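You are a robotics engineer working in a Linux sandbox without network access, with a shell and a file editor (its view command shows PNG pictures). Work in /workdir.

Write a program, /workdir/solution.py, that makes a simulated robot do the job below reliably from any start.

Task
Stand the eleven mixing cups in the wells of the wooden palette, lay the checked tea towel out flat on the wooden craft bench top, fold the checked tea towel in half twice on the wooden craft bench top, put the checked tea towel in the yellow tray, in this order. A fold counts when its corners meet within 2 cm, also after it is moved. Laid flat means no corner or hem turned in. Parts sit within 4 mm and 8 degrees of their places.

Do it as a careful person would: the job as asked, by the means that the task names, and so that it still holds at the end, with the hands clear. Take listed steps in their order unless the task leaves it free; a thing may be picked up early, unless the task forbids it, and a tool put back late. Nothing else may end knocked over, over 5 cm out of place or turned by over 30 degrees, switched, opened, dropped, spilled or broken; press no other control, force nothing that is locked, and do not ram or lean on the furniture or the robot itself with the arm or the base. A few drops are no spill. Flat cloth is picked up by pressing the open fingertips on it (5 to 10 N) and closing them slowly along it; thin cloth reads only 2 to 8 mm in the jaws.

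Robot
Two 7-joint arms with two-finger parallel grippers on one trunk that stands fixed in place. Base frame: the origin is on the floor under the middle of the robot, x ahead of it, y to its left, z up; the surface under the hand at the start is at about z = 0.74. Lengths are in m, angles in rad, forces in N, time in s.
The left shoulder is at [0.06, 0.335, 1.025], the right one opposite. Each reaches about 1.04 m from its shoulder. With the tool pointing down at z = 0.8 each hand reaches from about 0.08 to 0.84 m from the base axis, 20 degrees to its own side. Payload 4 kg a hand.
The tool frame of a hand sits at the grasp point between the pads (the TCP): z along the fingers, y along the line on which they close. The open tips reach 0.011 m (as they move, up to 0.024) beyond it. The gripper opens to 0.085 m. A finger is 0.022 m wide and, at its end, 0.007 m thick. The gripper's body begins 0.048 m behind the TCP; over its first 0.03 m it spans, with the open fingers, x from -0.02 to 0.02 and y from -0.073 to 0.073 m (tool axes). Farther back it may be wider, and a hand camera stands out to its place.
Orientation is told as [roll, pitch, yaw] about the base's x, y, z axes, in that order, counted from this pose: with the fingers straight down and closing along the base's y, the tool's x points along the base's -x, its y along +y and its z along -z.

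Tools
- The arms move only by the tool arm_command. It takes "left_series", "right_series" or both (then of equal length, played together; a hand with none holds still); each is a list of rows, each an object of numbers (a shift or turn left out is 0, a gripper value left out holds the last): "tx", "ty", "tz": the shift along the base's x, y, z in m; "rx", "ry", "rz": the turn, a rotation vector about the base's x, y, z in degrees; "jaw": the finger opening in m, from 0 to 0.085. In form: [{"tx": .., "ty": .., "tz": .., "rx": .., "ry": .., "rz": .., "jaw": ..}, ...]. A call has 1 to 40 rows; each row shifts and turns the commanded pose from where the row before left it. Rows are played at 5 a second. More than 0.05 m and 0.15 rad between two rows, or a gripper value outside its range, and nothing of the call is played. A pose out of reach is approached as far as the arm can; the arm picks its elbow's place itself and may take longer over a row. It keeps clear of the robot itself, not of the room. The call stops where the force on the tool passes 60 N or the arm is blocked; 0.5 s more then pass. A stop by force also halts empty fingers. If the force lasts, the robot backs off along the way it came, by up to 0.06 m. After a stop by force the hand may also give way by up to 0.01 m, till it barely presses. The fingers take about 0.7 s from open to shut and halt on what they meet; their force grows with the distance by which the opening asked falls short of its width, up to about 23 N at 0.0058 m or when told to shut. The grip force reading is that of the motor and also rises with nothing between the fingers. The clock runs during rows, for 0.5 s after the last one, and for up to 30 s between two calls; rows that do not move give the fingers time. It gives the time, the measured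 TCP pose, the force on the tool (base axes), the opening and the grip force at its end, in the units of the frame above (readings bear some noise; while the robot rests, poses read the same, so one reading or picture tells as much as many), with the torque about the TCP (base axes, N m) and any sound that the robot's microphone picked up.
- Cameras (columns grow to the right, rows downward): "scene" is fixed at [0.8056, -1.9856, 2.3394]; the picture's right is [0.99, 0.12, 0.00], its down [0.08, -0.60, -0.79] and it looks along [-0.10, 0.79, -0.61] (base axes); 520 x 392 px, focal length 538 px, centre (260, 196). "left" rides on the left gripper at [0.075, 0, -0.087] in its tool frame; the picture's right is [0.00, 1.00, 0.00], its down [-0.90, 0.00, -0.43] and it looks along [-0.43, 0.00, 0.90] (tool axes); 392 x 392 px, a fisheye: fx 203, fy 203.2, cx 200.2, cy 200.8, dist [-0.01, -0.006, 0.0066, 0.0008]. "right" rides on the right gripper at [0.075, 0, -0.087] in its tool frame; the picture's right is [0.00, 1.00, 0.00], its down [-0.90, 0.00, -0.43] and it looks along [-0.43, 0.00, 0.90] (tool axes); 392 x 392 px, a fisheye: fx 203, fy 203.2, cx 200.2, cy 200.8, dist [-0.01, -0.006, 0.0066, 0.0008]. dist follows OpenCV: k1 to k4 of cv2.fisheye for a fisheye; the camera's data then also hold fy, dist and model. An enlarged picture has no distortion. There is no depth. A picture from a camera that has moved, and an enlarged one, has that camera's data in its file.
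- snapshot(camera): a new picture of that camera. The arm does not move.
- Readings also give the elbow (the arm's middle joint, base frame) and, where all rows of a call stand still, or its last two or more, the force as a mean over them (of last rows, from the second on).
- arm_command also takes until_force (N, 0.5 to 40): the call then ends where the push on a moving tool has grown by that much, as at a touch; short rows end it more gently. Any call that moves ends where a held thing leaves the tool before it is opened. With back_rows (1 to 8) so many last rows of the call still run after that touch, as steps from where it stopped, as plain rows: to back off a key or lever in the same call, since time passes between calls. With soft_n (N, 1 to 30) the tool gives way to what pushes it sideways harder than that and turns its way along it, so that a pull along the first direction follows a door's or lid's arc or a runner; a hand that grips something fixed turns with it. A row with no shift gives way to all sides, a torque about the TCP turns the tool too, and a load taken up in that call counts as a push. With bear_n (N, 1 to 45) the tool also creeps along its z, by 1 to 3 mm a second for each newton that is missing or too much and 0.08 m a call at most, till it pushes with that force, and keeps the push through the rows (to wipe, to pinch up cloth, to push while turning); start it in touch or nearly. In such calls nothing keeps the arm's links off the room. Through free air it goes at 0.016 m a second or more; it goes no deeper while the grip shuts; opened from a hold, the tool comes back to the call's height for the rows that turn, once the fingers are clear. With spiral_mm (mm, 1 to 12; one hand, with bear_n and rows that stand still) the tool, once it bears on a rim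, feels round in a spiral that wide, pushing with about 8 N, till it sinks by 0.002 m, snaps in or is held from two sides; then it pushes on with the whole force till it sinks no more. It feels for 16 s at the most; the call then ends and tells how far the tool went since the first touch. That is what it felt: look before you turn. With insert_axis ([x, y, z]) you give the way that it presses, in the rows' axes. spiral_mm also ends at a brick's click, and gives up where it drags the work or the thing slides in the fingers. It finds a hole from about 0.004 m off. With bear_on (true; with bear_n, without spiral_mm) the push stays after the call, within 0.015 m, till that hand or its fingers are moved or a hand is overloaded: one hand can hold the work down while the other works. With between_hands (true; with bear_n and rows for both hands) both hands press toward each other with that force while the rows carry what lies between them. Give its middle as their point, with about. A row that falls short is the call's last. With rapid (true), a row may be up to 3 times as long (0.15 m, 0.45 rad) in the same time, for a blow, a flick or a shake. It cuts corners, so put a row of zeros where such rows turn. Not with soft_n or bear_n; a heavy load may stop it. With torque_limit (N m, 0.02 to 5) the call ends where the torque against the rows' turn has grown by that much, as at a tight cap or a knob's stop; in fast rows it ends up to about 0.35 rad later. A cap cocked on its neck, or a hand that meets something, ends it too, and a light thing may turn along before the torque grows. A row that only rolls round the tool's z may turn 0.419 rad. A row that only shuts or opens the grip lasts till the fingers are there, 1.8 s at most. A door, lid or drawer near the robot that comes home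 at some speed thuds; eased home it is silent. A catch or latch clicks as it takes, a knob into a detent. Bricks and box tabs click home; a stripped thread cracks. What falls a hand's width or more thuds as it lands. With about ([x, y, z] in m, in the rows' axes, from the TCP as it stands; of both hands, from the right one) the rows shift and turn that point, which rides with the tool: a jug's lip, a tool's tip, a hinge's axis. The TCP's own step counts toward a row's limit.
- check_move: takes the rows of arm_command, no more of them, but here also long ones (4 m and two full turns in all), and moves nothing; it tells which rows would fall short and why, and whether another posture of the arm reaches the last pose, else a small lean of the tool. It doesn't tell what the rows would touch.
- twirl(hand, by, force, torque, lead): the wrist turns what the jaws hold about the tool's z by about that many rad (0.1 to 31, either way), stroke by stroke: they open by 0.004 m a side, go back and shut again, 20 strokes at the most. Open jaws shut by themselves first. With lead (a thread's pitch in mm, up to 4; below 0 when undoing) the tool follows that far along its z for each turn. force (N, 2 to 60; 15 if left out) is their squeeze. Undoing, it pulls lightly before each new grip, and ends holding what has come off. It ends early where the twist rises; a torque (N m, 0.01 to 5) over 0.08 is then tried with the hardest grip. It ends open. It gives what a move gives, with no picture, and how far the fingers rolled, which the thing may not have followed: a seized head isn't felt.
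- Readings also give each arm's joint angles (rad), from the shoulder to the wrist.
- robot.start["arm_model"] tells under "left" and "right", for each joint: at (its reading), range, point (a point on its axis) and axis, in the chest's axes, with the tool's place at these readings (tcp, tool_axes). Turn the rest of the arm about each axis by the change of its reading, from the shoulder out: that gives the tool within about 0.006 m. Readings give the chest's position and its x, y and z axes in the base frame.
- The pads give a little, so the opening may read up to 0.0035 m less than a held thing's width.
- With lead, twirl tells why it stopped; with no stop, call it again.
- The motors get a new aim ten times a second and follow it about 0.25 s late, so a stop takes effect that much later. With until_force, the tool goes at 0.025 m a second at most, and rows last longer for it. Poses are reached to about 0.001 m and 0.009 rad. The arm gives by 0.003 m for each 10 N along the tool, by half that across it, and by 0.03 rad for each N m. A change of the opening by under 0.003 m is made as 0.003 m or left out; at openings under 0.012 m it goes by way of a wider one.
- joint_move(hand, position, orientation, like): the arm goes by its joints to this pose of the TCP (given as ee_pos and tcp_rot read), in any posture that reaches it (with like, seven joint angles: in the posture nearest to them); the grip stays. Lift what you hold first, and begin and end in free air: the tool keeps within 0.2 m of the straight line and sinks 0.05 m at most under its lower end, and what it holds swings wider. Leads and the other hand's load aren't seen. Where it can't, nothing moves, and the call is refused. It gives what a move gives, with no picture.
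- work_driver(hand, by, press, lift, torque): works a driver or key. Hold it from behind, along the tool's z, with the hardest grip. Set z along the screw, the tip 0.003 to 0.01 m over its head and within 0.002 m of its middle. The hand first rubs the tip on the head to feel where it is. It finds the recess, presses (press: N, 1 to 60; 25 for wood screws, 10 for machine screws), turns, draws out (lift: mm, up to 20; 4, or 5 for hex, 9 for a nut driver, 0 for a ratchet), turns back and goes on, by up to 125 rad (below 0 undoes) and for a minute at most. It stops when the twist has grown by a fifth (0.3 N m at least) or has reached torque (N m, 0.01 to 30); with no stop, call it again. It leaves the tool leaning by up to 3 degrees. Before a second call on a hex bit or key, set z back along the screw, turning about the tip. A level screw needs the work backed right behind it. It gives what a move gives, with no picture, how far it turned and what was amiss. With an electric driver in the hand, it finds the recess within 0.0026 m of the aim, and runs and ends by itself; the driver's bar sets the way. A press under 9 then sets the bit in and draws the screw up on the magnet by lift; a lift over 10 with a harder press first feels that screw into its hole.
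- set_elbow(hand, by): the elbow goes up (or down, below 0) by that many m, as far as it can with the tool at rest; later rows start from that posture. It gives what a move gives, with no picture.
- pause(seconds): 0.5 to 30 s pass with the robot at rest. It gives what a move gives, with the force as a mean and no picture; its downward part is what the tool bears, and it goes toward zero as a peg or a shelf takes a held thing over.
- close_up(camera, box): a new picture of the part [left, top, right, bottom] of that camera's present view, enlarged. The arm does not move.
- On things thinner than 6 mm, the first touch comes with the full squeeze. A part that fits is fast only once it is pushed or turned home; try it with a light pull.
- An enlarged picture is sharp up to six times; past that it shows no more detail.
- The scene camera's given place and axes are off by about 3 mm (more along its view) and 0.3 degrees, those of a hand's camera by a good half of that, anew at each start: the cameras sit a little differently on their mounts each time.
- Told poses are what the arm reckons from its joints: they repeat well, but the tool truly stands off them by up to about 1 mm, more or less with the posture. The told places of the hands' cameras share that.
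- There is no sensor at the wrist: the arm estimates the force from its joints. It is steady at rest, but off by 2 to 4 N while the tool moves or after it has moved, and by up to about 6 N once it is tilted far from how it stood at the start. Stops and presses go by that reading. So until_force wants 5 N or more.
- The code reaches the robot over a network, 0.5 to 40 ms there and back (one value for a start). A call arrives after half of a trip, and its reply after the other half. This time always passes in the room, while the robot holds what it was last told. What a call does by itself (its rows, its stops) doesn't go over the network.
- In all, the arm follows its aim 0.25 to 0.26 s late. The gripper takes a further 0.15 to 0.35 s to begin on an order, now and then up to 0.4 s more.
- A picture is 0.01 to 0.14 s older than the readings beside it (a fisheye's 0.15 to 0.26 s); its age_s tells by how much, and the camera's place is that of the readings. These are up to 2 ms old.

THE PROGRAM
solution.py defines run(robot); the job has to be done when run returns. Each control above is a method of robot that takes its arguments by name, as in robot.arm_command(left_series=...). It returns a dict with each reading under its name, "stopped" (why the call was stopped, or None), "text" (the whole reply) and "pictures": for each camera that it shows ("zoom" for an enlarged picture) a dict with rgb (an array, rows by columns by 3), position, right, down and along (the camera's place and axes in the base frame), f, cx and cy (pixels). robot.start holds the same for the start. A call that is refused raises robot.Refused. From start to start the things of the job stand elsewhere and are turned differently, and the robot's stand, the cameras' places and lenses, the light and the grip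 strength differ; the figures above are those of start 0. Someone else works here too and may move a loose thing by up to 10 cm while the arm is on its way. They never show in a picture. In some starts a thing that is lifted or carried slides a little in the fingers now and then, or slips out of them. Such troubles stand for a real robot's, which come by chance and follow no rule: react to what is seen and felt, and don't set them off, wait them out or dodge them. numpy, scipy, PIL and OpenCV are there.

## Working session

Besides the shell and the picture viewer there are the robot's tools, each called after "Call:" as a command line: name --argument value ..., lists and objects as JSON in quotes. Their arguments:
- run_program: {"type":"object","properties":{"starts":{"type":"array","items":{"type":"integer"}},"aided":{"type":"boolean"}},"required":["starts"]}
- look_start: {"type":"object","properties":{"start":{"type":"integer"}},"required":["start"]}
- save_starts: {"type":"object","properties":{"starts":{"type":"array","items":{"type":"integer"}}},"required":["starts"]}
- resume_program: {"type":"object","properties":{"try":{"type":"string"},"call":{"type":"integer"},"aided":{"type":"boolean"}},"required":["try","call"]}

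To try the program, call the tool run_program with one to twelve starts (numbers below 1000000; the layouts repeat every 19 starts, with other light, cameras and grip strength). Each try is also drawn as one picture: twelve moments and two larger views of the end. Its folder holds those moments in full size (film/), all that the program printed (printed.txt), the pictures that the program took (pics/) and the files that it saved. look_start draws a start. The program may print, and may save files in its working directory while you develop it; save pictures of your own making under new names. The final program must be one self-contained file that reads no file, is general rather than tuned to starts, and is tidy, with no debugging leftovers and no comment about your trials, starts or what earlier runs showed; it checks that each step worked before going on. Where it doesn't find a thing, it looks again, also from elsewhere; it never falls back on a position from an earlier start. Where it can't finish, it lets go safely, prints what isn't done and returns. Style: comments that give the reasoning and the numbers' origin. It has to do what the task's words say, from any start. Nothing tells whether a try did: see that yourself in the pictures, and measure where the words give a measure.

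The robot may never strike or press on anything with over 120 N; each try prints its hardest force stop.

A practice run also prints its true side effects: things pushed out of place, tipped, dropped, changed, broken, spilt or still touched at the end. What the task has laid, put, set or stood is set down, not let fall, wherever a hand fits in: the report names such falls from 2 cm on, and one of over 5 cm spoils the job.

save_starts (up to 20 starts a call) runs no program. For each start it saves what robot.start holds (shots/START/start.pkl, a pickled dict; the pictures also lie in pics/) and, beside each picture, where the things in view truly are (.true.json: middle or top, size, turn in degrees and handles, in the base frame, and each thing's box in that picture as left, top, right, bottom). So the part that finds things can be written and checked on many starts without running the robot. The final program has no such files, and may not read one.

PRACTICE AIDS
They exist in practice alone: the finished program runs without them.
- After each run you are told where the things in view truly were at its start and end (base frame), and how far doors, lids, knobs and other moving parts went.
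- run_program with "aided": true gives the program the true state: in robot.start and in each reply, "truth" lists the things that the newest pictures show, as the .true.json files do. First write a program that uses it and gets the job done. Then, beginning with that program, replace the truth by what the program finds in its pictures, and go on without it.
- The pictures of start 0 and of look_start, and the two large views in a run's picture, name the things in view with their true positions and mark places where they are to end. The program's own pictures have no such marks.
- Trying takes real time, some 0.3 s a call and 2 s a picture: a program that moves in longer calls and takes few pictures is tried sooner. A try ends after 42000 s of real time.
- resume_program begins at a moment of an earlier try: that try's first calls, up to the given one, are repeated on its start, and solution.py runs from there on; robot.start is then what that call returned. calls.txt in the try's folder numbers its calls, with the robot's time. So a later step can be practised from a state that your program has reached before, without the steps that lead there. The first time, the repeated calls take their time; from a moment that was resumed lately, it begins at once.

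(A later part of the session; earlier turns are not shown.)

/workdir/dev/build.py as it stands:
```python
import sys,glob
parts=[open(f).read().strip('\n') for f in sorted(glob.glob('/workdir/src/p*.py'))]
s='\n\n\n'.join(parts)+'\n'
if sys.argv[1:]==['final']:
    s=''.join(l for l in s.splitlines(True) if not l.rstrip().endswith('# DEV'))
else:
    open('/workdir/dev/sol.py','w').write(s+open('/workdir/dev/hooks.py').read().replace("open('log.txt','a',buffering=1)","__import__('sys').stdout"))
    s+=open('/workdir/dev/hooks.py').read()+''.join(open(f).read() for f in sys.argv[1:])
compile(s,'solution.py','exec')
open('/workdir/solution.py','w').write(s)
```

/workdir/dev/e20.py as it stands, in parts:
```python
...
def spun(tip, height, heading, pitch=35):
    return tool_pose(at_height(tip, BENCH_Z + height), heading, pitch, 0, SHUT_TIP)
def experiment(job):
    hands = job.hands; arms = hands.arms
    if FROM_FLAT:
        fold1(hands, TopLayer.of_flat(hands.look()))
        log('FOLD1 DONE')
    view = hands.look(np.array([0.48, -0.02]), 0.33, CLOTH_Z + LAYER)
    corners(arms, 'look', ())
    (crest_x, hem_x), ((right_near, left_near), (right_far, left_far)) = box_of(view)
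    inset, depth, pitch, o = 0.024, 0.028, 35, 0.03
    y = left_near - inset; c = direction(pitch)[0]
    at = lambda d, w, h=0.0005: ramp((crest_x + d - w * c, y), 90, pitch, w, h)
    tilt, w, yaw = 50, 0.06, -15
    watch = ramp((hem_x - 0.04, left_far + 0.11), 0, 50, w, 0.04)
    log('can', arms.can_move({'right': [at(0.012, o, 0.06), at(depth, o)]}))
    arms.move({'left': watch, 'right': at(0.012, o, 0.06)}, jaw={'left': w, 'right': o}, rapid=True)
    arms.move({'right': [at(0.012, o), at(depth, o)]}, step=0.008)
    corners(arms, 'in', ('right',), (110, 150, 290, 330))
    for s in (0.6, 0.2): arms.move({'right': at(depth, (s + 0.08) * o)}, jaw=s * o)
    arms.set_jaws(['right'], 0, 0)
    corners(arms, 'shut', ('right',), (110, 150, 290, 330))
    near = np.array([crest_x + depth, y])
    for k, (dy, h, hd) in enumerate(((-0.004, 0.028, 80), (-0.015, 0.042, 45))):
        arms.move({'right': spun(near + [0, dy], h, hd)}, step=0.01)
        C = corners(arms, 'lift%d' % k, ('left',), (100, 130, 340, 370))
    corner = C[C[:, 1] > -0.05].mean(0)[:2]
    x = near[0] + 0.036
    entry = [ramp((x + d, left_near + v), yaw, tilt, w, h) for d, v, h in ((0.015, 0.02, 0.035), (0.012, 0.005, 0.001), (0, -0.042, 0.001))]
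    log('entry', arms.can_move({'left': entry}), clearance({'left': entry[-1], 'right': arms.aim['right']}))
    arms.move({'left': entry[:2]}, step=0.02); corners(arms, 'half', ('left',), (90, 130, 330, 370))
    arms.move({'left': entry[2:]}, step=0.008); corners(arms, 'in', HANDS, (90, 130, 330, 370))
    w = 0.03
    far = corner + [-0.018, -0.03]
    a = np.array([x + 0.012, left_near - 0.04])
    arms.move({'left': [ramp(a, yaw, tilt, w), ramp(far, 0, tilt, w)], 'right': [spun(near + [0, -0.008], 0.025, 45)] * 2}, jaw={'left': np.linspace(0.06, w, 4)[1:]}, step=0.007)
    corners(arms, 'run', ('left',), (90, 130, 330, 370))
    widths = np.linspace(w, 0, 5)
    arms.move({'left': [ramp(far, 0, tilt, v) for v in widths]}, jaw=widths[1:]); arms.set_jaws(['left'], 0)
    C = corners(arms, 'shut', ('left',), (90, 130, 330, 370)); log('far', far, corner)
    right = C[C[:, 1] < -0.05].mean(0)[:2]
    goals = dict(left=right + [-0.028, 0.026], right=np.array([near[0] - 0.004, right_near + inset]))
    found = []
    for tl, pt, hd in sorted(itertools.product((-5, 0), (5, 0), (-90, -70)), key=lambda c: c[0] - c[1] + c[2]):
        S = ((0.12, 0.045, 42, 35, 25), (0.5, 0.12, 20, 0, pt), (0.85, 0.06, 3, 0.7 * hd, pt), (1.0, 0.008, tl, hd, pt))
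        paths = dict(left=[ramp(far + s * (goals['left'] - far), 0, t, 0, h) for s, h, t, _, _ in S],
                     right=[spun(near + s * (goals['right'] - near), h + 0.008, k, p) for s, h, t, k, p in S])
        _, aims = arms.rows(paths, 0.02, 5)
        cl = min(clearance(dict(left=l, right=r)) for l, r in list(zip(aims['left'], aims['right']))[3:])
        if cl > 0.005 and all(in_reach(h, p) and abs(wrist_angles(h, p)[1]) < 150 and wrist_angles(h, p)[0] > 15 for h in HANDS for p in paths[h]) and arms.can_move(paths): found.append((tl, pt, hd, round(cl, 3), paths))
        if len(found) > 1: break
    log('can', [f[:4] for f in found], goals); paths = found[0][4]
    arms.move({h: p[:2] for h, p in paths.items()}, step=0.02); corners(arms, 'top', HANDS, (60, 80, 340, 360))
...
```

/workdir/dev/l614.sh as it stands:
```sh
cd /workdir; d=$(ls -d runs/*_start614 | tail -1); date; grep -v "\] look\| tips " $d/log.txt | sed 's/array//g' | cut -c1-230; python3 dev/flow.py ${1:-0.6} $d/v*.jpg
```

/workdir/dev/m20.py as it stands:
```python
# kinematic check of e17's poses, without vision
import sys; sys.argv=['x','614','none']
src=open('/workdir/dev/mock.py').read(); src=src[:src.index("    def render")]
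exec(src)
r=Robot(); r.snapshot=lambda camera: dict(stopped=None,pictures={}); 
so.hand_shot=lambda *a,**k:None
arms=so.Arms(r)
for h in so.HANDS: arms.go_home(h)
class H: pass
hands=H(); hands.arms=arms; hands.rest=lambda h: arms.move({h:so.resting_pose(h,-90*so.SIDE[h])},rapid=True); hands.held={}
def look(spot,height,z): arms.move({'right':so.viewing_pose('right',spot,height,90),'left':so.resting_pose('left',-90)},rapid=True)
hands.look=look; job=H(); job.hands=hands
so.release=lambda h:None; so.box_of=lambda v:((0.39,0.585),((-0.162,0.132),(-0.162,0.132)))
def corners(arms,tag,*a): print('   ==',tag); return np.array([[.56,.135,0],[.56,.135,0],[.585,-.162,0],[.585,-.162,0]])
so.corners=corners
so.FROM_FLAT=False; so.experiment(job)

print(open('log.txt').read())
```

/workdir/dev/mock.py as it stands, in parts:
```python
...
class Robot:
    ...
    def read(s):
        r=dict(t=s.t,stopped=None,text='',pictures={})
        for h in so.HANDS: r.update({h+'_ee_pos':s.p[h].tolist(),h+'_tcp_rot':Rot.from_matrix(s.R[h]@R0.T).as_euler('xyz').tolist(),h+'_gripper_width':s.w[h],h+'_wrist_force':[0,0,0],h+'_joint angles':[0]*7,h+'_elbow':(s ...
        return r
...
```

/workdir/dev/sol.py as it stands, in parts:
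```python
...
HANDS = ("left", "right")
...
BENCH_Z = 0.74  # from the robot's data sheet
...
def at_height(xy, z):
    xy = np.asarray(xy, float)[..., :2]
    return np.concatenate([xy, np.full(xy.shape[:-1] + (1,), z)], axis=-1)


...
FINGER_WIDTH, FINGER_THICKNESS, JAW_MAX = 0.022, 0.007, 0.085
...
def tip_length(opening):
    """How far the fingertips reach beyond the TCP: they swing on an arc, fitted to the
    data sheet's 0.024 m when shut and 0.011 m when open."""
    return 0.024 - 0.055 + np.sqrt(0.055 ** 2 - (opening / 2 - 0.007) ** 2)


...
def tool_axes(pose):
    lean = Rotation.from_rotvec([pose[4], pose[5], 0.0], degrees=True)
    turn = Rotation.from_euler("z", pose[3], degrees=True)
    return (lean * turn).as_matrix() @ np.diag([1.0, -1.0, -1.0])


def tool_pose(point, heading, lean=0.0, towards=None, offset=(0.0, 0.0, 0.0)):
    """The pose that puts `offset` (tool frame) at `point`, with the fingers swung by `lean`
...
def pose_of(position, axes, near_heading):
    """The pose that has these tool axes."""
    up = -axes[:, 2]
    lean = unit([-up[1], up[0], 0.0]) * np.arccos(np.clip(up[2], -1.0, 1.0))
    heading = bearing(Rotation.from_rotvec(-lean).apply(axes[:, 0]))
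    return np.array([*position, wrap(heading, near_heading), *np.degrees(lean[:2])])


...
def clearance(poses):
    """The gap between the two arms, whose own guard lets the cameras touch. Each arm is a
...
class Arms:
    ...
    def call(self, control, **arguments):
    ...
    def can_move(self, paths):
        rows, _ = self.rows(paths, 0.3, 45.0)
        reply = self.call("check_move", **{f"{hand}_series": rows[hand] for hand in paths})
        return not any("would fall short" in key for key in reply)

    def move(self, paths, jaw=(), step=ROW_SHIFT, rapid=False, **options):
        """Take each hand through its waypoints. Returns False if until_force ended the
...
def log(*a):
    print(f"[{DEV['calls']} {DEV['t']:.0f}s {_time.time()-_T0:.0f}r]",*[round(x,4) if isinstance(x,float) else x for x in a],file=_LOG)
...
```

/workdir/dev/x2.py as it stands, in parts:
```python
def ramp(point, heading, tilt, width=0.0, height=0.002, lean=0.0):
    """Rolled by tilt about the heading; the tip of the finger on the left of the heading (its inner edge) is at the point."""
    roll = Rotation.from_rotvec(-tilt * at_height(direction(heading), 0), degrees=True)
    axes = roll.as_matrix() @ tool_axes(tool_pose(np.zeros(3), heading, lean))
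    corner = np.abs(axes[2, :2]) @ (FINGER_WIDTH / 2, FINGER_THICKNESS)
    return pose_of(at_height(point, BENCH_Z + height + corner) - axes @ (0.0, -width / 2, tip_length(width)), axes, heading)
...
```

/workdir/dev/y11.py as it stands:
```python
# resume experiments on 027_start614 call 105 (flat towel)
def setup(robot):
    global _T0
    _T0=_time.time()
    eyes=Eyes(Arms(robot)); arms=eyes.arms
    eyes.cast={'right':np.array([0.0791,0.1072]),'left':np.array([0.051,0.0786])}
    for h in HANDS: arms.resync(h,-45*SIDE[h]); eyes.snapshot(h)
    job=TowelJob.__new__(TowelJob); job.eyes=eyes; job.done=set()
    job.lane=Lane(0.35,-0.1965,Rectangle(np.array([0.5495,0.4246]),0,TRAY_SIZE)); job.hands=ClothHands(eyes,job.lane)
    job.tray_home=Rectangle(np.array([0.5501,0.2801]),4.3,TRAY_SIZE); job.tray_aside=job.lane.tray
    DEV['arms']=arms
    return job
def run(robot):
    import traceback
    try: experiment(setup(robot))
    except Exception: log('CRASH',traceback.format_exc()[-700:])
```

View /workdir/view/m.jpg

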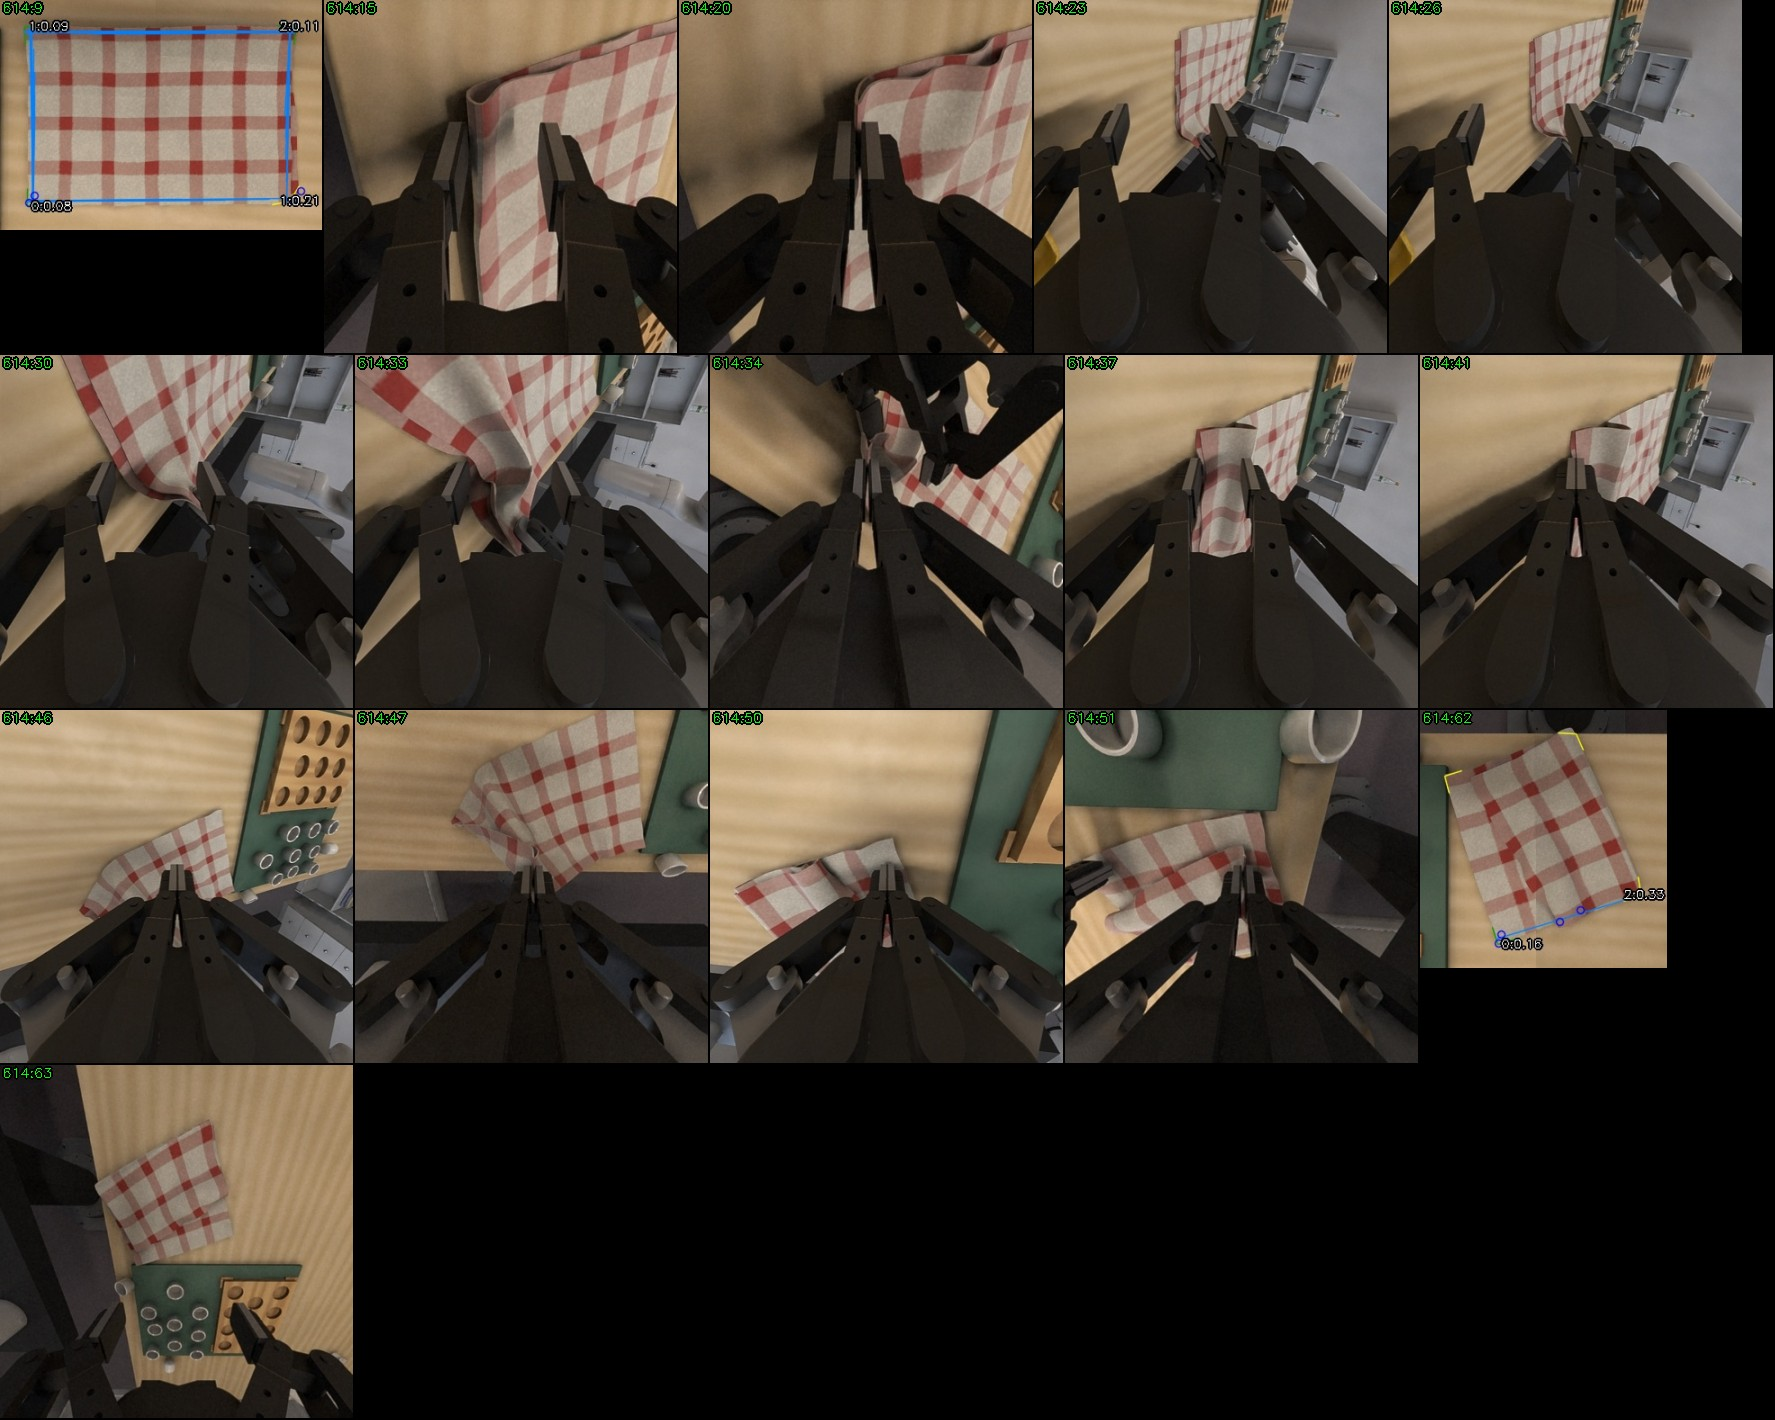

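```bash
cd /workdir && python3 - <<'EOF'
s=open('dev/e20.py').read()
a=s.index("    for k, (dy, h, hd) in enumerate"); b=s.index("    widths = np.linspace(w, 0, 5)")
s=s[:a]+'''    arms.move({'right': spun(near + [-0.008, 0], 0.045, 90)}, step=0.012)
    C = corners(arms, 'lift', ('left',), (100, 130, 340, 370))
    corner = C[C[:, 1] > -0.05].mean(0)[:2]
    x = near[0] - 0.003
    entry = [plough((x + d, left_near + v), 45, 45, w, h) for d, v, h in ((0.03, 0.04, 0.03), (0.004, 0.012, 0.002), (0, -0.034, 0.002))]
    log('entry', arms.can_move({'left': entry}), clearance({'left': entry[-1], 'right': arms.aim['right']}))
    arms.move({'left': entry[:2]}, step=0.02); corners(arms, 'half', ('left',), (90, 130, 330, 370))
    arms.move({'left': entry[2:]}, step=0.01); corners(arms, 'in', HANDS, (90, 130, 330, 370))
    w = 0.03
    b = np.array([x + 0.055, left_near - 0.034])
    arms.move({'left': plough(b, 15, tilt, 0.045), 'right': spun(near + [-0.008, 0], 0.028, 90)}, jaw={'left': np.linspace(0.06, 0.045, 4)[1:]}, step=0.008)
    corners(arms, 'mid', ('left',), (90, 130, 330, 370))
    arms.move({'left': plough((hem_x - 0.06, left_far - 0.032), 10, tilt, w)}, jaw={'left': np.linspace(0.045, w, 4)[1:]}, step=0.008)
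    C = corners(arms, 'run', ('left',), (90, 100, 330, 340)); arms.call('snapshot', camera='left')
    corner = C[C[:, 1] > -0.05].mean(0)[:2]
    far = corner + [-0.022, -0.03]
    arms.move({'left': ramp(far, 0, tilt, w)}, step=0.008)
    corners(arms, 'end', ('left',), (90, 130, 330, 370))
'''+s[b:]
s=s.replace("def experiment(job):",'''def plough(point, spin, tilt, width, height=0.002):
    """Tilted to the left, and spun about the fingers so that the lower one leads with its low edge."""
    axes = tool_axes(tool_pose(np.zeros(3), spin, tilt, -90))
    corner = np.abs(axes[2, :2]) @ (FINGER_WIDTH / 2, FINGER_THICKNESS)
    return pose_of(at_height(point, BENCH_Z + height + corner) - axes @ (0.0, -width / 2, tip_length(width)), axes, spin)
def experiment(job):''')
s=s.replace("watch = ramp((hem_x - 0.04, left_far + 0.11), 0, 50, w, 0.04)","watch = ramp((hem_x - 0.06, left_far + 0.07), 0, 40, w, 0.06)")
s=s.replace("S = ((0.12, 0.045, 42, 35, 25)","S = ((0.12, 0.045, 42, 55, 25)")
open('dev/e21.py','w').write(s)
EOF
python3 dev/build.py dev/y11.py dev/x2.py dev/e21.py && KIN=1 python3 dev/m20.py 2>&1 | tail -32 | cut -c1-200
```

```text
9 clear 0.105 | r [0.415 0.108 0.747] span,q5,q6,q6,q7,ely [ 0.47  1.06  0.51  0.51  0.61 -0.02]
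   == shut
10 clear 0.105 | r [0.41  0.108 0.785] span,q5,q6,q6,q7,ely [ 0.47  1.05  0.53  0.58  0.58 -0.03]
   == lift
12 clear 0.015 | l [0.44  0.125 0.762] span,q5,q6,q6,q7,ely [0.46 1.23 0.75 0.9  0.68 0.39]
   == half
13 clear -0.011 | l [0.436 0.079 0.762] span,q5,q6,q6,q7,ely [0.38 1.35 0.68 0.74 0.47 0.38]
   == in
14 clear -0.005 | l [0.476 0.082 0.765] span,q5,q6,q6,q7,ely [0.42 1.32 0.69 0.75 0.91 0.39] | r [0.41  0.108 0.768] span,q5,q6,q6,q7,ely [ 0.47  1.03  0.55  0.58  0.56 -0.03]
   == mid
15 clear 0.031 | l [0.528 0.09  0.76 ] span,q5,q6,q6,q7,ely [0.47 1.21 0.76 0.83 0.89 0.39]
   == run
17 clear 0.081 | l [0.538 0.095 0.758] span,q5,q6,q6,q7,ely [0.48 1.09 0.83 0.83 0.97 0.4 ]
   == end
18 clear 0.087 | l [0.538 0.105 0.747] span,q5,q6,q6,q7,ely [0.48 1.07 0.83 0.84 1.   0.4 ]
19 clear 0.091 | l [0.538 0.105 0.747] span,q5,q6,q6,q7,ely [0.48 1.07 0.84 0.84 1.   0.4 ]
   == shut
22 clear 0.013 | l [ 0.548 -0.016  0.862] span,q5,q6,q6,q7,ely [0.56 1.06 0.78 0.94 0.96 0.39] | r [ 0.416 -0.015  0.868] span,q5,q6,q6,q7,ely [ 0.49  0.98  0.53  0.85  0.85 -0.04]
   == top
23 clear -0.000 | l [ 0.557 -0.136  0.748] span,q5,q6,q6,q7,ely [0.71 0.55 0.96 1.39 0.66 0.17] | r [ 0.414 -0.138  0.756] span,q5,q6,q6,q7,ely [ 0.48  0.31  0.4   0.82  1.79 -0.17]
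   == over
24 clear -0.000 | l [ 0.557 -0.136  0.748] span,q5,q6,q6,q7,ely [0.71 0.35 1.39 1.39 0.66 0.02] | r [ 0.414 -0.138  0.756] span,q5,q6,q6,q7,ely [ 0.39  0.31  0.4   0.4   1.79 -0.17]
25 clear 0.002 | l [ 0.541 -0.153  0.843] span,q5,q6,q6,q7,ely [0.72 0.35 1.42 1.61 0.72 0.03] | r [ 0.374 -0.138  0.856] span,q5,q6,q6,q7,ely [ 0.38  0.31  0.37  0.66  1.96 -0.17]
26 clear 0.022 | l [ 0.541 -0.003  0.943] span,q5,q6,q6,q7,ely [0.71 0.32 1.47 1.55 0.65 0.11]
27 clear 0.142 | l [0.42  0.34  1.006] span,q5,q6,q6,q7,ely [0.63 0.22 1.22 1.41 1.66 0.32]
28 clear 0.327 | l [0.42  0.34  1.006] span,q5,q6,q6,q7,ely [0.48 0.05 1.24 1.24 1.66 0.32] | r [ 0.48  -0.165  0.929] span,q5,q6,q6,q7,ely [ 0.51  0.15  0.68  1.1   1.84 -0.22]
   == END
[4 17s 0r] can True
[11 27s 0r] entry True -0.0114
[19 37s 0r] far [0.538 0.105] [0.56  0.135]
[21 37s 0r] can [(-5, 5, -90, 0.013), (0, 5, -90, 0.013)] {'left': array([ 0.557, -0.136]), 'right': array([ 0.414, -0.138])}
```

Call:
resume_program --try "070_start614" --call 123 --aided true

```text
start 614: the program ran to its end; ended at 245 s after 67 calls; force stops 0; side effects: towel tray was pushed out of place; picture: runs/072_start614/film.png
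truly, at the start (base frame, m): mixing cup middle [0.37, -0.241, 0.758], turned -164.0 degrees; mixing cup middle [0.418, -0.297, 0.764], turned -90.0 degrees; mixing cup middle [0.429, -0.344, 0.764], turned -93.0 degrees; mixing cup middle [0.418, -0.429, 0.764], turned -90.0 degrees; mixing cup middle [0.476, -0.244, 0.764], turned -93.0 degrees; mixing cup middle [0.474, -0.33, 0.764], turned -90.0 degrees; mixing cup middle [0.474, -0.396, 0.764], turned -90.0 degrees; mixing cup middle [0.459, -0.493, 0.756], turned 177.0 degrees; mixing cup middle [0.53, -0.297, 0.764], turned -90.0 degrees; mixing cup middle [0.53, -0.363, 0.764], turned -90.0 degrees; mixing cup middle [0.53, -0.429, 0.764], turned -90.0 degrees; checked tea towel middle [0.577, -0.058, 0.756], its own corners [[0.531, -0.104, 0.741], [0.517, 0.024, 0.741], [0.614, 0.053, 0.741], [0.62, -0.137, 0.741]], 29% lying open; towel tray top [0.552, 0.28, 0.744], turned -86.0 degrees; cup board middle [0.56, -0.33, 0.748], turned -90.0 degrees; wooden palette middle [0.65, -0.33, 0.758], turned -90.0 degrees; yellow tray middle [0.552, 0.28, 0.752], turned -86.0 degrees
truly, at the end (base frame, m): mixing cup middle [0.37, -0.241, 0.758], turned -164.0 degrees; mixing cup middle [0.418, -0.297, 0.764], turned -90.0 degrees; mixing cup middle [0.429, -0.344, 0.764], turned -93.0 degrees; mixing cup middle [0.418, -0.429, 0.764], turned -90.0 degrees; mixing cup middle [0.476, -0.244, 0.764], turned -93.0 degrees; mixing cup middle [0.474, -0.33, 0.764], turned -90.0 degrees; mixing cup middle [0.474, -0.396, 0.764], turned -90.0 degrees; mixing cup middle [0.459, -0.493, 0.756], turned 177.0 degrees; mixing cup middle [0.53, -0.297, 0.764], turned -90.0 degrees; mixing cup middle [0.53, -0.363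, 0.764], turned -90.0 degrees; mixing cup middle [0.53, -0.429, 0.764], turned -90.0 degrees; checked tea towel middle [0.479, -0.096, 0.745], its own corners [[0.575, -0.162, 0.747], [0.577, -0.164, 0.745], [0.581, -0.156, 0.743], [0.573, -0.151, 0.741]], 26% lying open; wooden craft bench top top [0.745, -0.005, 0.74], turned -90.0 degrees; towel tray top [0.553, 0.424, 0.744], turned -90.0 degrees; cup board middle [0.56, -0.33, 0.748], turned -90.0 degrees; wooden palette middle [0.65, -0.33, 0.758], turned -90.0 degrees
```

```bash
cd /workdir && sh dev/l614.sh 0.9
```

```text
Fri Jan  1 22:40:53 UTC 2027
[9 181s 7r]   TRUE  [[0.569, 0.139, 0.741], [0.579, 0.13, 0.741], [0.582, -0.163, 0.748], [0.574, -0.157, 0.744]] 0.51 0.758
[10 181s 7r] box [0.385 0.584] [([-0.166,  0.13 ]), ([-0.164,  0.135])]
[11 181s 7r] can True
[12 186s 11r]   ELBOW y 0.4229
[15 190s 16r] in GAP 302 [[569, 139, 741], [579, 130, 741], [582, -163, 748], [574, -157, 744]] [0.0605, 0.0299] [-0.2 -1.   1.1]
[20 195s 37r] shut GAP 299 [[574, 136, 741], [584, 127, 741], [582, -163, 747], [574, -157, 744]] [0.0605, 0.0024] [ 0.3 -1.1  1.5]
[23 198s 50r] lift GAP 300 [[571, 139, 741], [580, 131, 741], [581, -161, 748], [573, -155, 744]] [0.0605, 0.002] [ 0.3 -1.   1.4]
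[24 198s 50r] entry True -0.0114
[27 201s 66r] half GAP 300 [[571, 139, 741], [580, 131, 741], [581, -161, 748], [573, -155, 744]] [0.0605, 0.002] [-0.3 -0.7  1.2]
[31 204s 82r] in GAP 300 [[570, 139, 741], [580, 131, 741], [581, -161, 748], [573, -155, 744]] [0.0607, 0.002] [0.3 2.5 0.1]
[34 207s 100r] mid GAP 302 [[567, 141, 741], [577, 132, 741], [581, -161, 748], [573, -155, 744]] [0.0449, 0.002] [-0.5 -1.1  1.5]
[37 211s 120r] run GAP 295 [[574, 134, 753], [581, 127, 749], [581, -161, 747], [573, -155, 743]] [0.0299, 0.002] [-1.1 -0.6  0.5]
[41 213s 136r] end GAP 287 [[576, 125, 768], [582, 119, 767], [581, -161, 747], [573, -155, 743]] [0.0299, 0.002] [-1.4  0.   1. ]
[45 217s 160r] shut GAP 287 [[575, 125, 768], [581, 121, 767], [581, -161, 747], [573, -155, 743]] [0.0024, 0.002] [-0.3 -2.   1.3]
[45 217s 160r] far [0.5555 0.1005] [0.5775 0.1305]
[47 217s 162r] can [(-5, 5, -90, 0.022), (0, 5, -90, 0.023)] {'left': ([ 0.549, -0.132]), 'right': ([ 0.409, -0.142])}
[51 223s 203r] top GAP 207 [[573, -4, 892], [578, -7, 887], [581, -152, 748], [573, -148, 744]] [0.0024, 0.002] [-0.3 -0.2  1. ]
[55 228s 243r] over GAP 44 [[571, -134, 783], [576, -134, 777], [578, -157, 746], [571, -151, 743]] [0.0029, 0.002] [ 1.2 -0.1  6.6]
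[66 245s 283r]   TRUE  [[0.575, -0.162, 0.747], [0.577, -0.164, 0.745], [0.581, -0.156, 0.743], [0.573, -0.151, 0.741]] 0.26 0.767
[67 245s 284r] END GAP 14 [[575, -162, 747], [577, -164, 745], [581, -156, 743], [573, -151, 741]] [0.0851, 0.0851] [ 1.5 -0.4  2.2]
(1420, 1775, 3)
```

View /workdir/view/m.jpg

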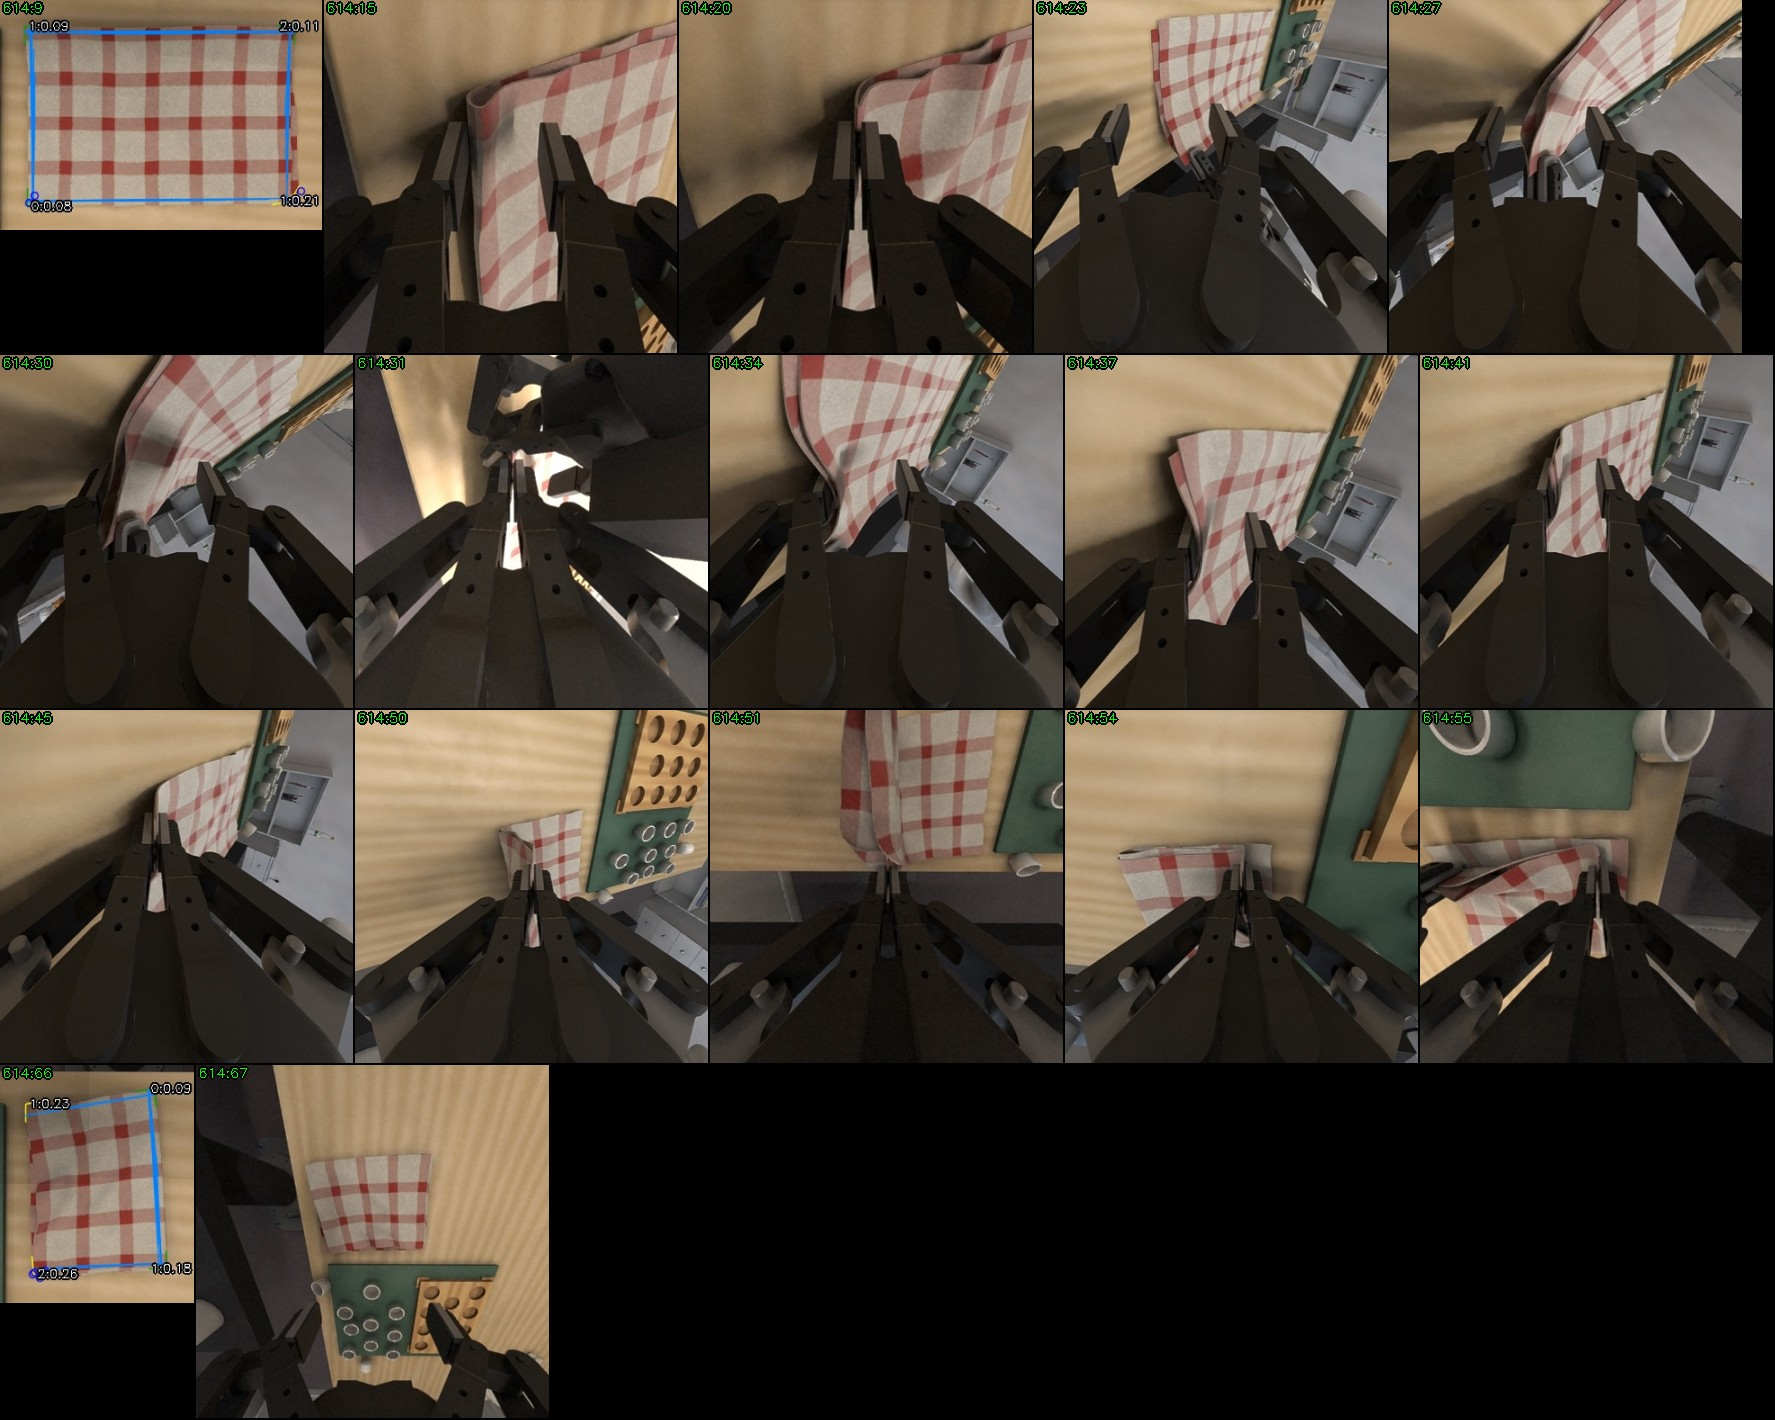

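```bash
cd /workdir && cp -r src src_bak17; cat src/p6*.py; cat dev/t_gap2.py
```

```text
# ----------------------------------------------------------------------------------------
# Seeing the towel
#
# It measures 8 x 6 checks. A pink stripe runs along two sides of every check, and stripes
# are red where they cross. So one corner has a stripe along both its hems, the opposite
# one along neither, and the other two along one hem each.
# ----------------------------------------------------------------------------------------

CHECK, STRIPE = 0.0488, 0.0145
TOWEL_LENGTH, TOWEL_WIDTH = 8 * CHECK, 6 * CHECK
TOWEL_DIAGONAL = np.hypot(TOWEL_LENGTH, TOWEL_WIDTH)
LAYER = 0.002
CLOTH_Z = BENCH_Z + LAYER
# The pattern's misfit is 0.06 to 0.13 at a flat corner and up to 0.2 at a wavy one. Where a
# fold only looks like a corner, it is 0.22 or more.
REAL_MISFIT = 0.21


def stripe_at(distance):
    """1 on a stripe and 0 off it, at this distance from a striped hem; blurred like a picture."""
    off_middle = np.abs(wrap(distance - STRIPE / 2, period=CHECK))
    return np.clip(0.5 + (STRIPE / 2 - off_middle) / 0.004, 0.0, 1.0)


@dataclass
class Corner:
    """A point that juts out of the towel's outline."""
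    point: np.ndarray
    hems: np.ndarray  # unit vectors along its two sides
    stripes: tuple    # for each, 1 if it sets out across a stripe, and -1 if across white
    misfit: float     # how unlike a real, flat corner it looks

    @property
    def real(self):
        return self.misfit < REAL_MISFIT

    @property
    def inward(self):
        return unit(self.hems.sum(axis=0))

    def facing(self, point):
        """The same corner, with that hem first which leads towards a point."""
        order = 1 if (self.hems[0] - self.hems[1]) @ (point - self.point) > 0 else -1
        return Corner(self.point, self.hems[::order], self.stripes[::order], self.misfit)


@dataclass
class Hem:
    """A stretch of hem by which the towel can be lifted."""
    ends: tuple  # as corners that face each other; the first one is real
    length: float

    @property
    def flat(self):
        return self.ends[1].real


class TowelView(TopView):
    """A top view with the towel picked out."""

    def __init__(self, pictures, low, high, edge_x, z=CLOTH_Z):
        super().__init__(pictures, low, high, z, 0.001)
        usable = self.seen & (self.xy[..., 0] > edge_x)
        usable &= self.brightness > np.median(self.brightness[usable]) - 0.95  # no grippers
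        # Wood is no more red than yellow; the squares are by 0.8, or by 0.5 when blurred.
        squares = opened(usable & (self.redness - self.yellowness > 0.35), 2)
        if self.area(squares) < STRIPE ** 2:
            raise OutOfSight("the towel is not in sight")
        # The cloth next to the red squares shows what its colours are in this light.
        beside = usable & (cv2.dilate(squares.astype(np.uint8), disc(12)) > 0)
        beside &= ~squares
        cloth_level = np.percentile(self.yellowness[beside], 35)
        paleness = np.clip((cloth_level + 0.16 - self.yellowness) / 0.12, 0.0, 1.0)
        pale = usable & (paleness > 0.5)
        pale &= self.redness > np.percentile(self.redness[beside & pale], 15) - 0.17  # not green
        pale = opened(pale | squares, 2)
        self.cloth = ndimage.binary_fill_holes(largest_part(closed(pale, 2), squares))
        self.bare = usable & (paleness < 0.5)
        self.cover = cv2.GaussianBlur(np.float32(~self.bare | self.cloth), (0, 0), 1.5)
        # 0 for white, 1 for pink and 2 for red: the number of stripes at each place.
        white = np.percentile(self.redness[self.cloth], 25)
        self.stripes = np.interp(self.redness - white, [0.0, 0.165, 0.8], [0, 1, 2])
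        self.edge = self.outline(self.cloth)
        self.centre = self.xy[self.cloth].mean(axis=0)
        self.cut_off = self.sample(ndimage.distance_transform_edt(self.seen), self.edge) < 6

    @cached_property
    def corners(self):
        """The sharp points of the outline, those most like a real corner first."""
        edge = ndimage.gaussian_filter1d(self.edge, 2.0, axis=0, mode="wrap")
        ahead, behind = np.roll(edge, -18, axis=0) - edge, np.roll(edge, 18, axis=0) - edge
        angles = np.degrees(np.arctan2(cross(ahead.T, behind.T), (ahead * behind).sum(axis=1)))
        angles %= 360
        sharpest = angles == ndimage.minimum_filter1d(angles, 25, mode="wrap")
        sharpest &= ~self.cut_off
        found = [self.match_corner(edge[i], bearing(ahead[i]), bearing(ahead[i]) + angles[i])
                 for i in np.flatnonzero(sharpest & (angles < max(135, angles.min() + 15)))]
        if not found:
            raise OutOfSight("no tip of the towel shows")
        return sorted(found, key=lambda corner: corner.misfit)

    def shortfall(self, point):
        """How near the outline comes to a point."""
        return np.linalg.norm(self.edge - point, axis=1).min()

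    def match_pattern(self, guess, u, v, depth, phase=0.0):
        """Fit a patch of the pattern, and any bare bench beside it, near a guess. Its points
        lie u and v along the guess's hems, and `depth` inside the cloth's edge."""
        on_cloth, by_hem = depth > 0.002, (depth < 0.01) & (u + v < 0.045) & (depth.min() < 0)
        cover = np.clip(0.5 + depth[by_hem] / 0.004, 0.0, 1.0)
        pattern = stripe_at(guess.stripes[0] * (u + phase)) + stripe_at(guess.stripes[1] * v)

        def placed(fit):
            hems = direction([bearing(hem) for hem in guess.hems] + fit[2:4]).T
            return guess.point + fit[:2], hems

        def misfits(fit):
            point, hems = placed(fit)
            xy = point + (np.stack([u, v], axis=1) * (1 + fit[4:])) @ hems
            return np.concatenate([
                (self.sample(self.stripes, xy) - pattern)[on_cloth] / np.sqrt(on_cloth.sum()),
                (self.sample(self.cover, xy[by_hem]) - cover) / np.sqrt(2 * by_hem.sum() + 1),
                # Cloth shears and wrinkles a little, but hardly stretches.
                [0.4 * hems[0] @ hems[1], *fit[4:]]])

        best = least_squares(misfits, np.zeros(6), x_scale=[0.002, 0.002, 4, 4, 0.05, 0.05],
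                             max_nfev=20, ftol=1e-3)
        return Corner(*placed(best.x), guess.stripes, float(np.linalg.norm(best.fun)))

    def match_corner(self, point, first, second):
        """The kind of corner that best fits a point of the outline whose sides run at these
        bearings."""
        u, v = np.mgrid[-0.009:0.075:0.003, -0.009:0.075:0.003]
        u, v = u[u + v < 0.105], v[u + v < 0.105]
        square = direction((first + second) / 2 + np.array([-45, 45])).T
        corner = min((self.match_pattern(Corner(point, square, stripes, 0), u, v, np.minimum(u, v))
                      for stripes in itertools.product((1, -1), repeat=2)),
                     key=lambda match: match.misfit)
        # The pattern fits a corner whose very tip is turned in, but the outline stops short.
        corner.misfit += 15 * max(self.shortfall(corner.point) - 0.005, 0)
        if not corner.real:
            corner.point, corner.hems = point, direction([first, second]).T
        return corner

    def follow_hem(self, corner):
        """Follow a real corner's first hem, half a check at a time, as far as the pattern fits,
        and yield the stretches that end beside the bare bench. If nothing lies across the hem,
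        the one to the crumpled tip at its other end comes last."""
        u, v = (grid.ravel() for grid in np.mgrid[-0.058:-0.003:0.003, 0.003:0.058:0.003])
        length, stride = 1.5 * CHECK, CHECK / 2
        end = replace(corner, point=corner.point + length * corner.hems[0])
        while length < TOWEL_LENGTH - stride / 2:
            guess = replace(end, point=end.point + stride * end.hems[0])
            match = self.match_pattern(guess, u, v, v, length + stride)
            if match.misfit > 0.3 or np.linalg.norm(match.point - guess.point) > 0.008:
                break
            end, length = match, length + stride
            beside, within = [[-0.005, -0.01], [-0.03, -0.01]], [[-0.006, 0.006]]
            if end.real and self.is_bare(end.point + beside @ end.hems) \
                    and not self.is_bare(end.point + within @ end.hems):
                yield Hem((corner, replace(end, hems=end.hems * [[-1], [1]])), length)
        for tip in self.corners:
            chord = tip.point - corner.point
            distance = np.linalg.norm(chord)
            if not tip.real and length < distance < TOWEL_LENGTH + 0.02 \
                    and chord @ corner.hems[0] > distance * np.cos(np.radians(14)):
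                beside = np.linspace(corner.point, tip.point, 10) - 0.02 * corner.hems[1]
                if length > 0.6 * distance or self.is_bare(beside):
                    yield Hem((corner, tip), distance)

    @cached_property
    def box(self):
        return Rectangle.around(self.edge)

    @cached_property
    def outer_corners(self):
        """The corners nearest to those of the box: near right, far right, far left, near left."""
        points = sorted(self.box.corners, key=lambda point: bearing(point - self.box.centre))
        return [min(self.corners, key=lambda corner, point=point: np.linalg.norm(corner.point - point))
                for point in points]

    @property
    def share(self):
        """How much of the towel's area it covers."""
        return self.area(self.cloth) / (TOWEL_LENGTH * TOWEL_WIDTH)

    @property
    def is_open(self):
        """Whether no more than a small corner can be turned in."""
        return bool(self.share > 0.97)

    def is_bare(self, points):
        return self.sample(self.cover, points).mean() < 0.25

    def is_whole(self, hem):
        end = hem.ends[1]
        return hem.flat and self.is_bare(end.point + [[-0.01, 0.01], [-0.01, 0.03]] @ end.hems)

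    @cached_property
    def hems(self):
        """The best first: a whole hem, else the longest; a crumpled end counts against it."""
        def merit(hem):
            quality = 1 + 2 * self.is_whole(hem) - sum(end.misfit for end in hem.ends)
            return hem.length + CHECK * hem.flat * quality

        found = [hem for corner in self.corners if corner.real for along in corner.hems
                 for hem in self.follow_hem(corner.facing(corner.point + along))]
        return sorted(found, key=merit, reverse=True)


@dataclass
class TopLayer:
    """The uppermost layer of the flat or folded towel. A place on it is counted from one of its
    corners, along the long hem and along the short one."""
    view: TowelView
    axes: np.ndarray
    stripes: np.ndarray  # as those of a corner
    size: np.ndarray

    @classmethod
    def of_flat(cls, view):
        corner = min(view.outer_corners, key=lambda corner: corner.misfit)
        axes = view.box.axes * np.sign(view.box.axes @ (view.centre - corner.point))[:, None]
        stripes = corner.facing(corner.point + axes[0]).stripes
        return cls(view, axes, np.array(stripes), np.array([TOWEL_LENGTH, TOWEL_WIDTH]))

    def seen_in(self, view):
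        """The same layer in a new view, with its corner at the near right."""
        left = view.box.leftward[0]
        return replace(self, view=view, axes=np.array([direction(bearing(left) - 90), left]))

    def find(self, place):
        """Where a place lies, by the phase of the stripes in the check around it. The outline
        alone would be misled by wrinkles, and by lower layers that stick out."""
        view = self.view
        guess = view.centre + (place - self.size / 2) @ self.axes
        local = (view.xy[view.cloth] - guess) @ self.axes.T
        weights = view.stripes[view.cloth] * (np.abs(local).max(axis=1) < CHECK / 2)
        wave = weights @ np.exp(2j * np.pi * (local + place - self.stripes * STRIPE / 2) / CHECK)
        return guess + np.angle(wave) / (2 * np.pi) * CHECK @ self.axes

    def outline(self):
        """That of all layers, as places on this one."""
        places = np.array(list(itertools.product(
            *(np.linspace(0.04, side - 0.04, round(side / CHECK)) for side in self.size))))
        points = at_height([self.find(place) for place in places], 1)
        return at_height(self.view.edge, 1) @ np.linalg.lstsq(points, places, rcond=None)[0]

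    def corner_gap(self):
        """How far apart the four corners of the twice folded towel lie. A longer layer shows in
        the outline. The lowest one may be shorter and hidden, but its corner is the mirror
        image of the top one in the second fold."""
        u, v = self.outline().T
        # A corner ends 1 to 2 mm short of where its hems would meet.
        top, longest = 0.0015 + np.array([(0, 0), (u[v < 0.04].min(), v[u < 0.04].min())])
        on_fold = (v > 0.75 * self.size[1]) & (u > 0.015) & (u < 0.15)
        slope, width = np.polyfit(u[on_fold], v[on_fold], 1)
        mirrored = -slope * TOWEL_WIDTH, 2 * width - TOWEL_WIDTH + 0.01  # the loop takes up 1 cm
        lowest = np.clip(mirrored, longest, (max(u.max() - self.size[0], longest[0]), np.inf))
        log('  layers', (np.array([top, longest, lowest]) * 1000).round().tolist())  # DEV
        return max(np.linalg.norm(a - b) for a, b in itertools.combinations((top, longest, lowest), 2))

    def fills_its_size(self):
        """Layers that miss each other by 2 cm make the towel 1 cm larger if they lie in line,
        and widen the box around it if they lie askew."""
        view = self.view
        sides = np.sqrt(12 * np.linalg.eigvalsh(np.cov(view.xy[view.cloth].T)))  # of a rectangle
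        body, box = sides - sorted(self.size), np.sort(view.box.size) - sorted(self.size)
        dev_gap(view, body, box)  # DEV
        return np.abs(body).max() < 0.009 and box.max() < 0.017
import sys; sys.path.insert(0,'/workdir/dev')
from sol import *; import sol
import pickle
M=[]; sol.log=lambda *a: M.append(a); sol.dev_gap=lambda v,b,x: M.append(((b*1000).round(),(x*1000).round()))
for o in pickle.load(open('/tmp/packets.pkl','rb')):
    if int(o['name'][:3])<int(sys.argv[1]) or o['kind']!='packet': continue
    v=TowelView(*o['args']); C=o['C']; CL=[(1,1),(-1,1),(-1,-1),(1,-1)]
    T=[TopLayer(v,None,np.array(c),np.array(PACKET_SIZE)).seen_in(v) for c in CL]; p=np.array([0.04,0.04])
    k=min(range(4),key=lambda k:np.linalg.norm(T[k].find(p)-p@T[k].axes-C[k,:2])+(C[:,2].max()-C[k,2]))
    M.clear(); g=T[k].corner_gap(); ok=T[k].fills_its_size()
    print(f"{o['name']:12}{'T' if o['tray'] else ' '} true {o['gap']*1000:3.0f} est {g*1000:4.1f}",ok,M[0][1][1:],*M[1])
```

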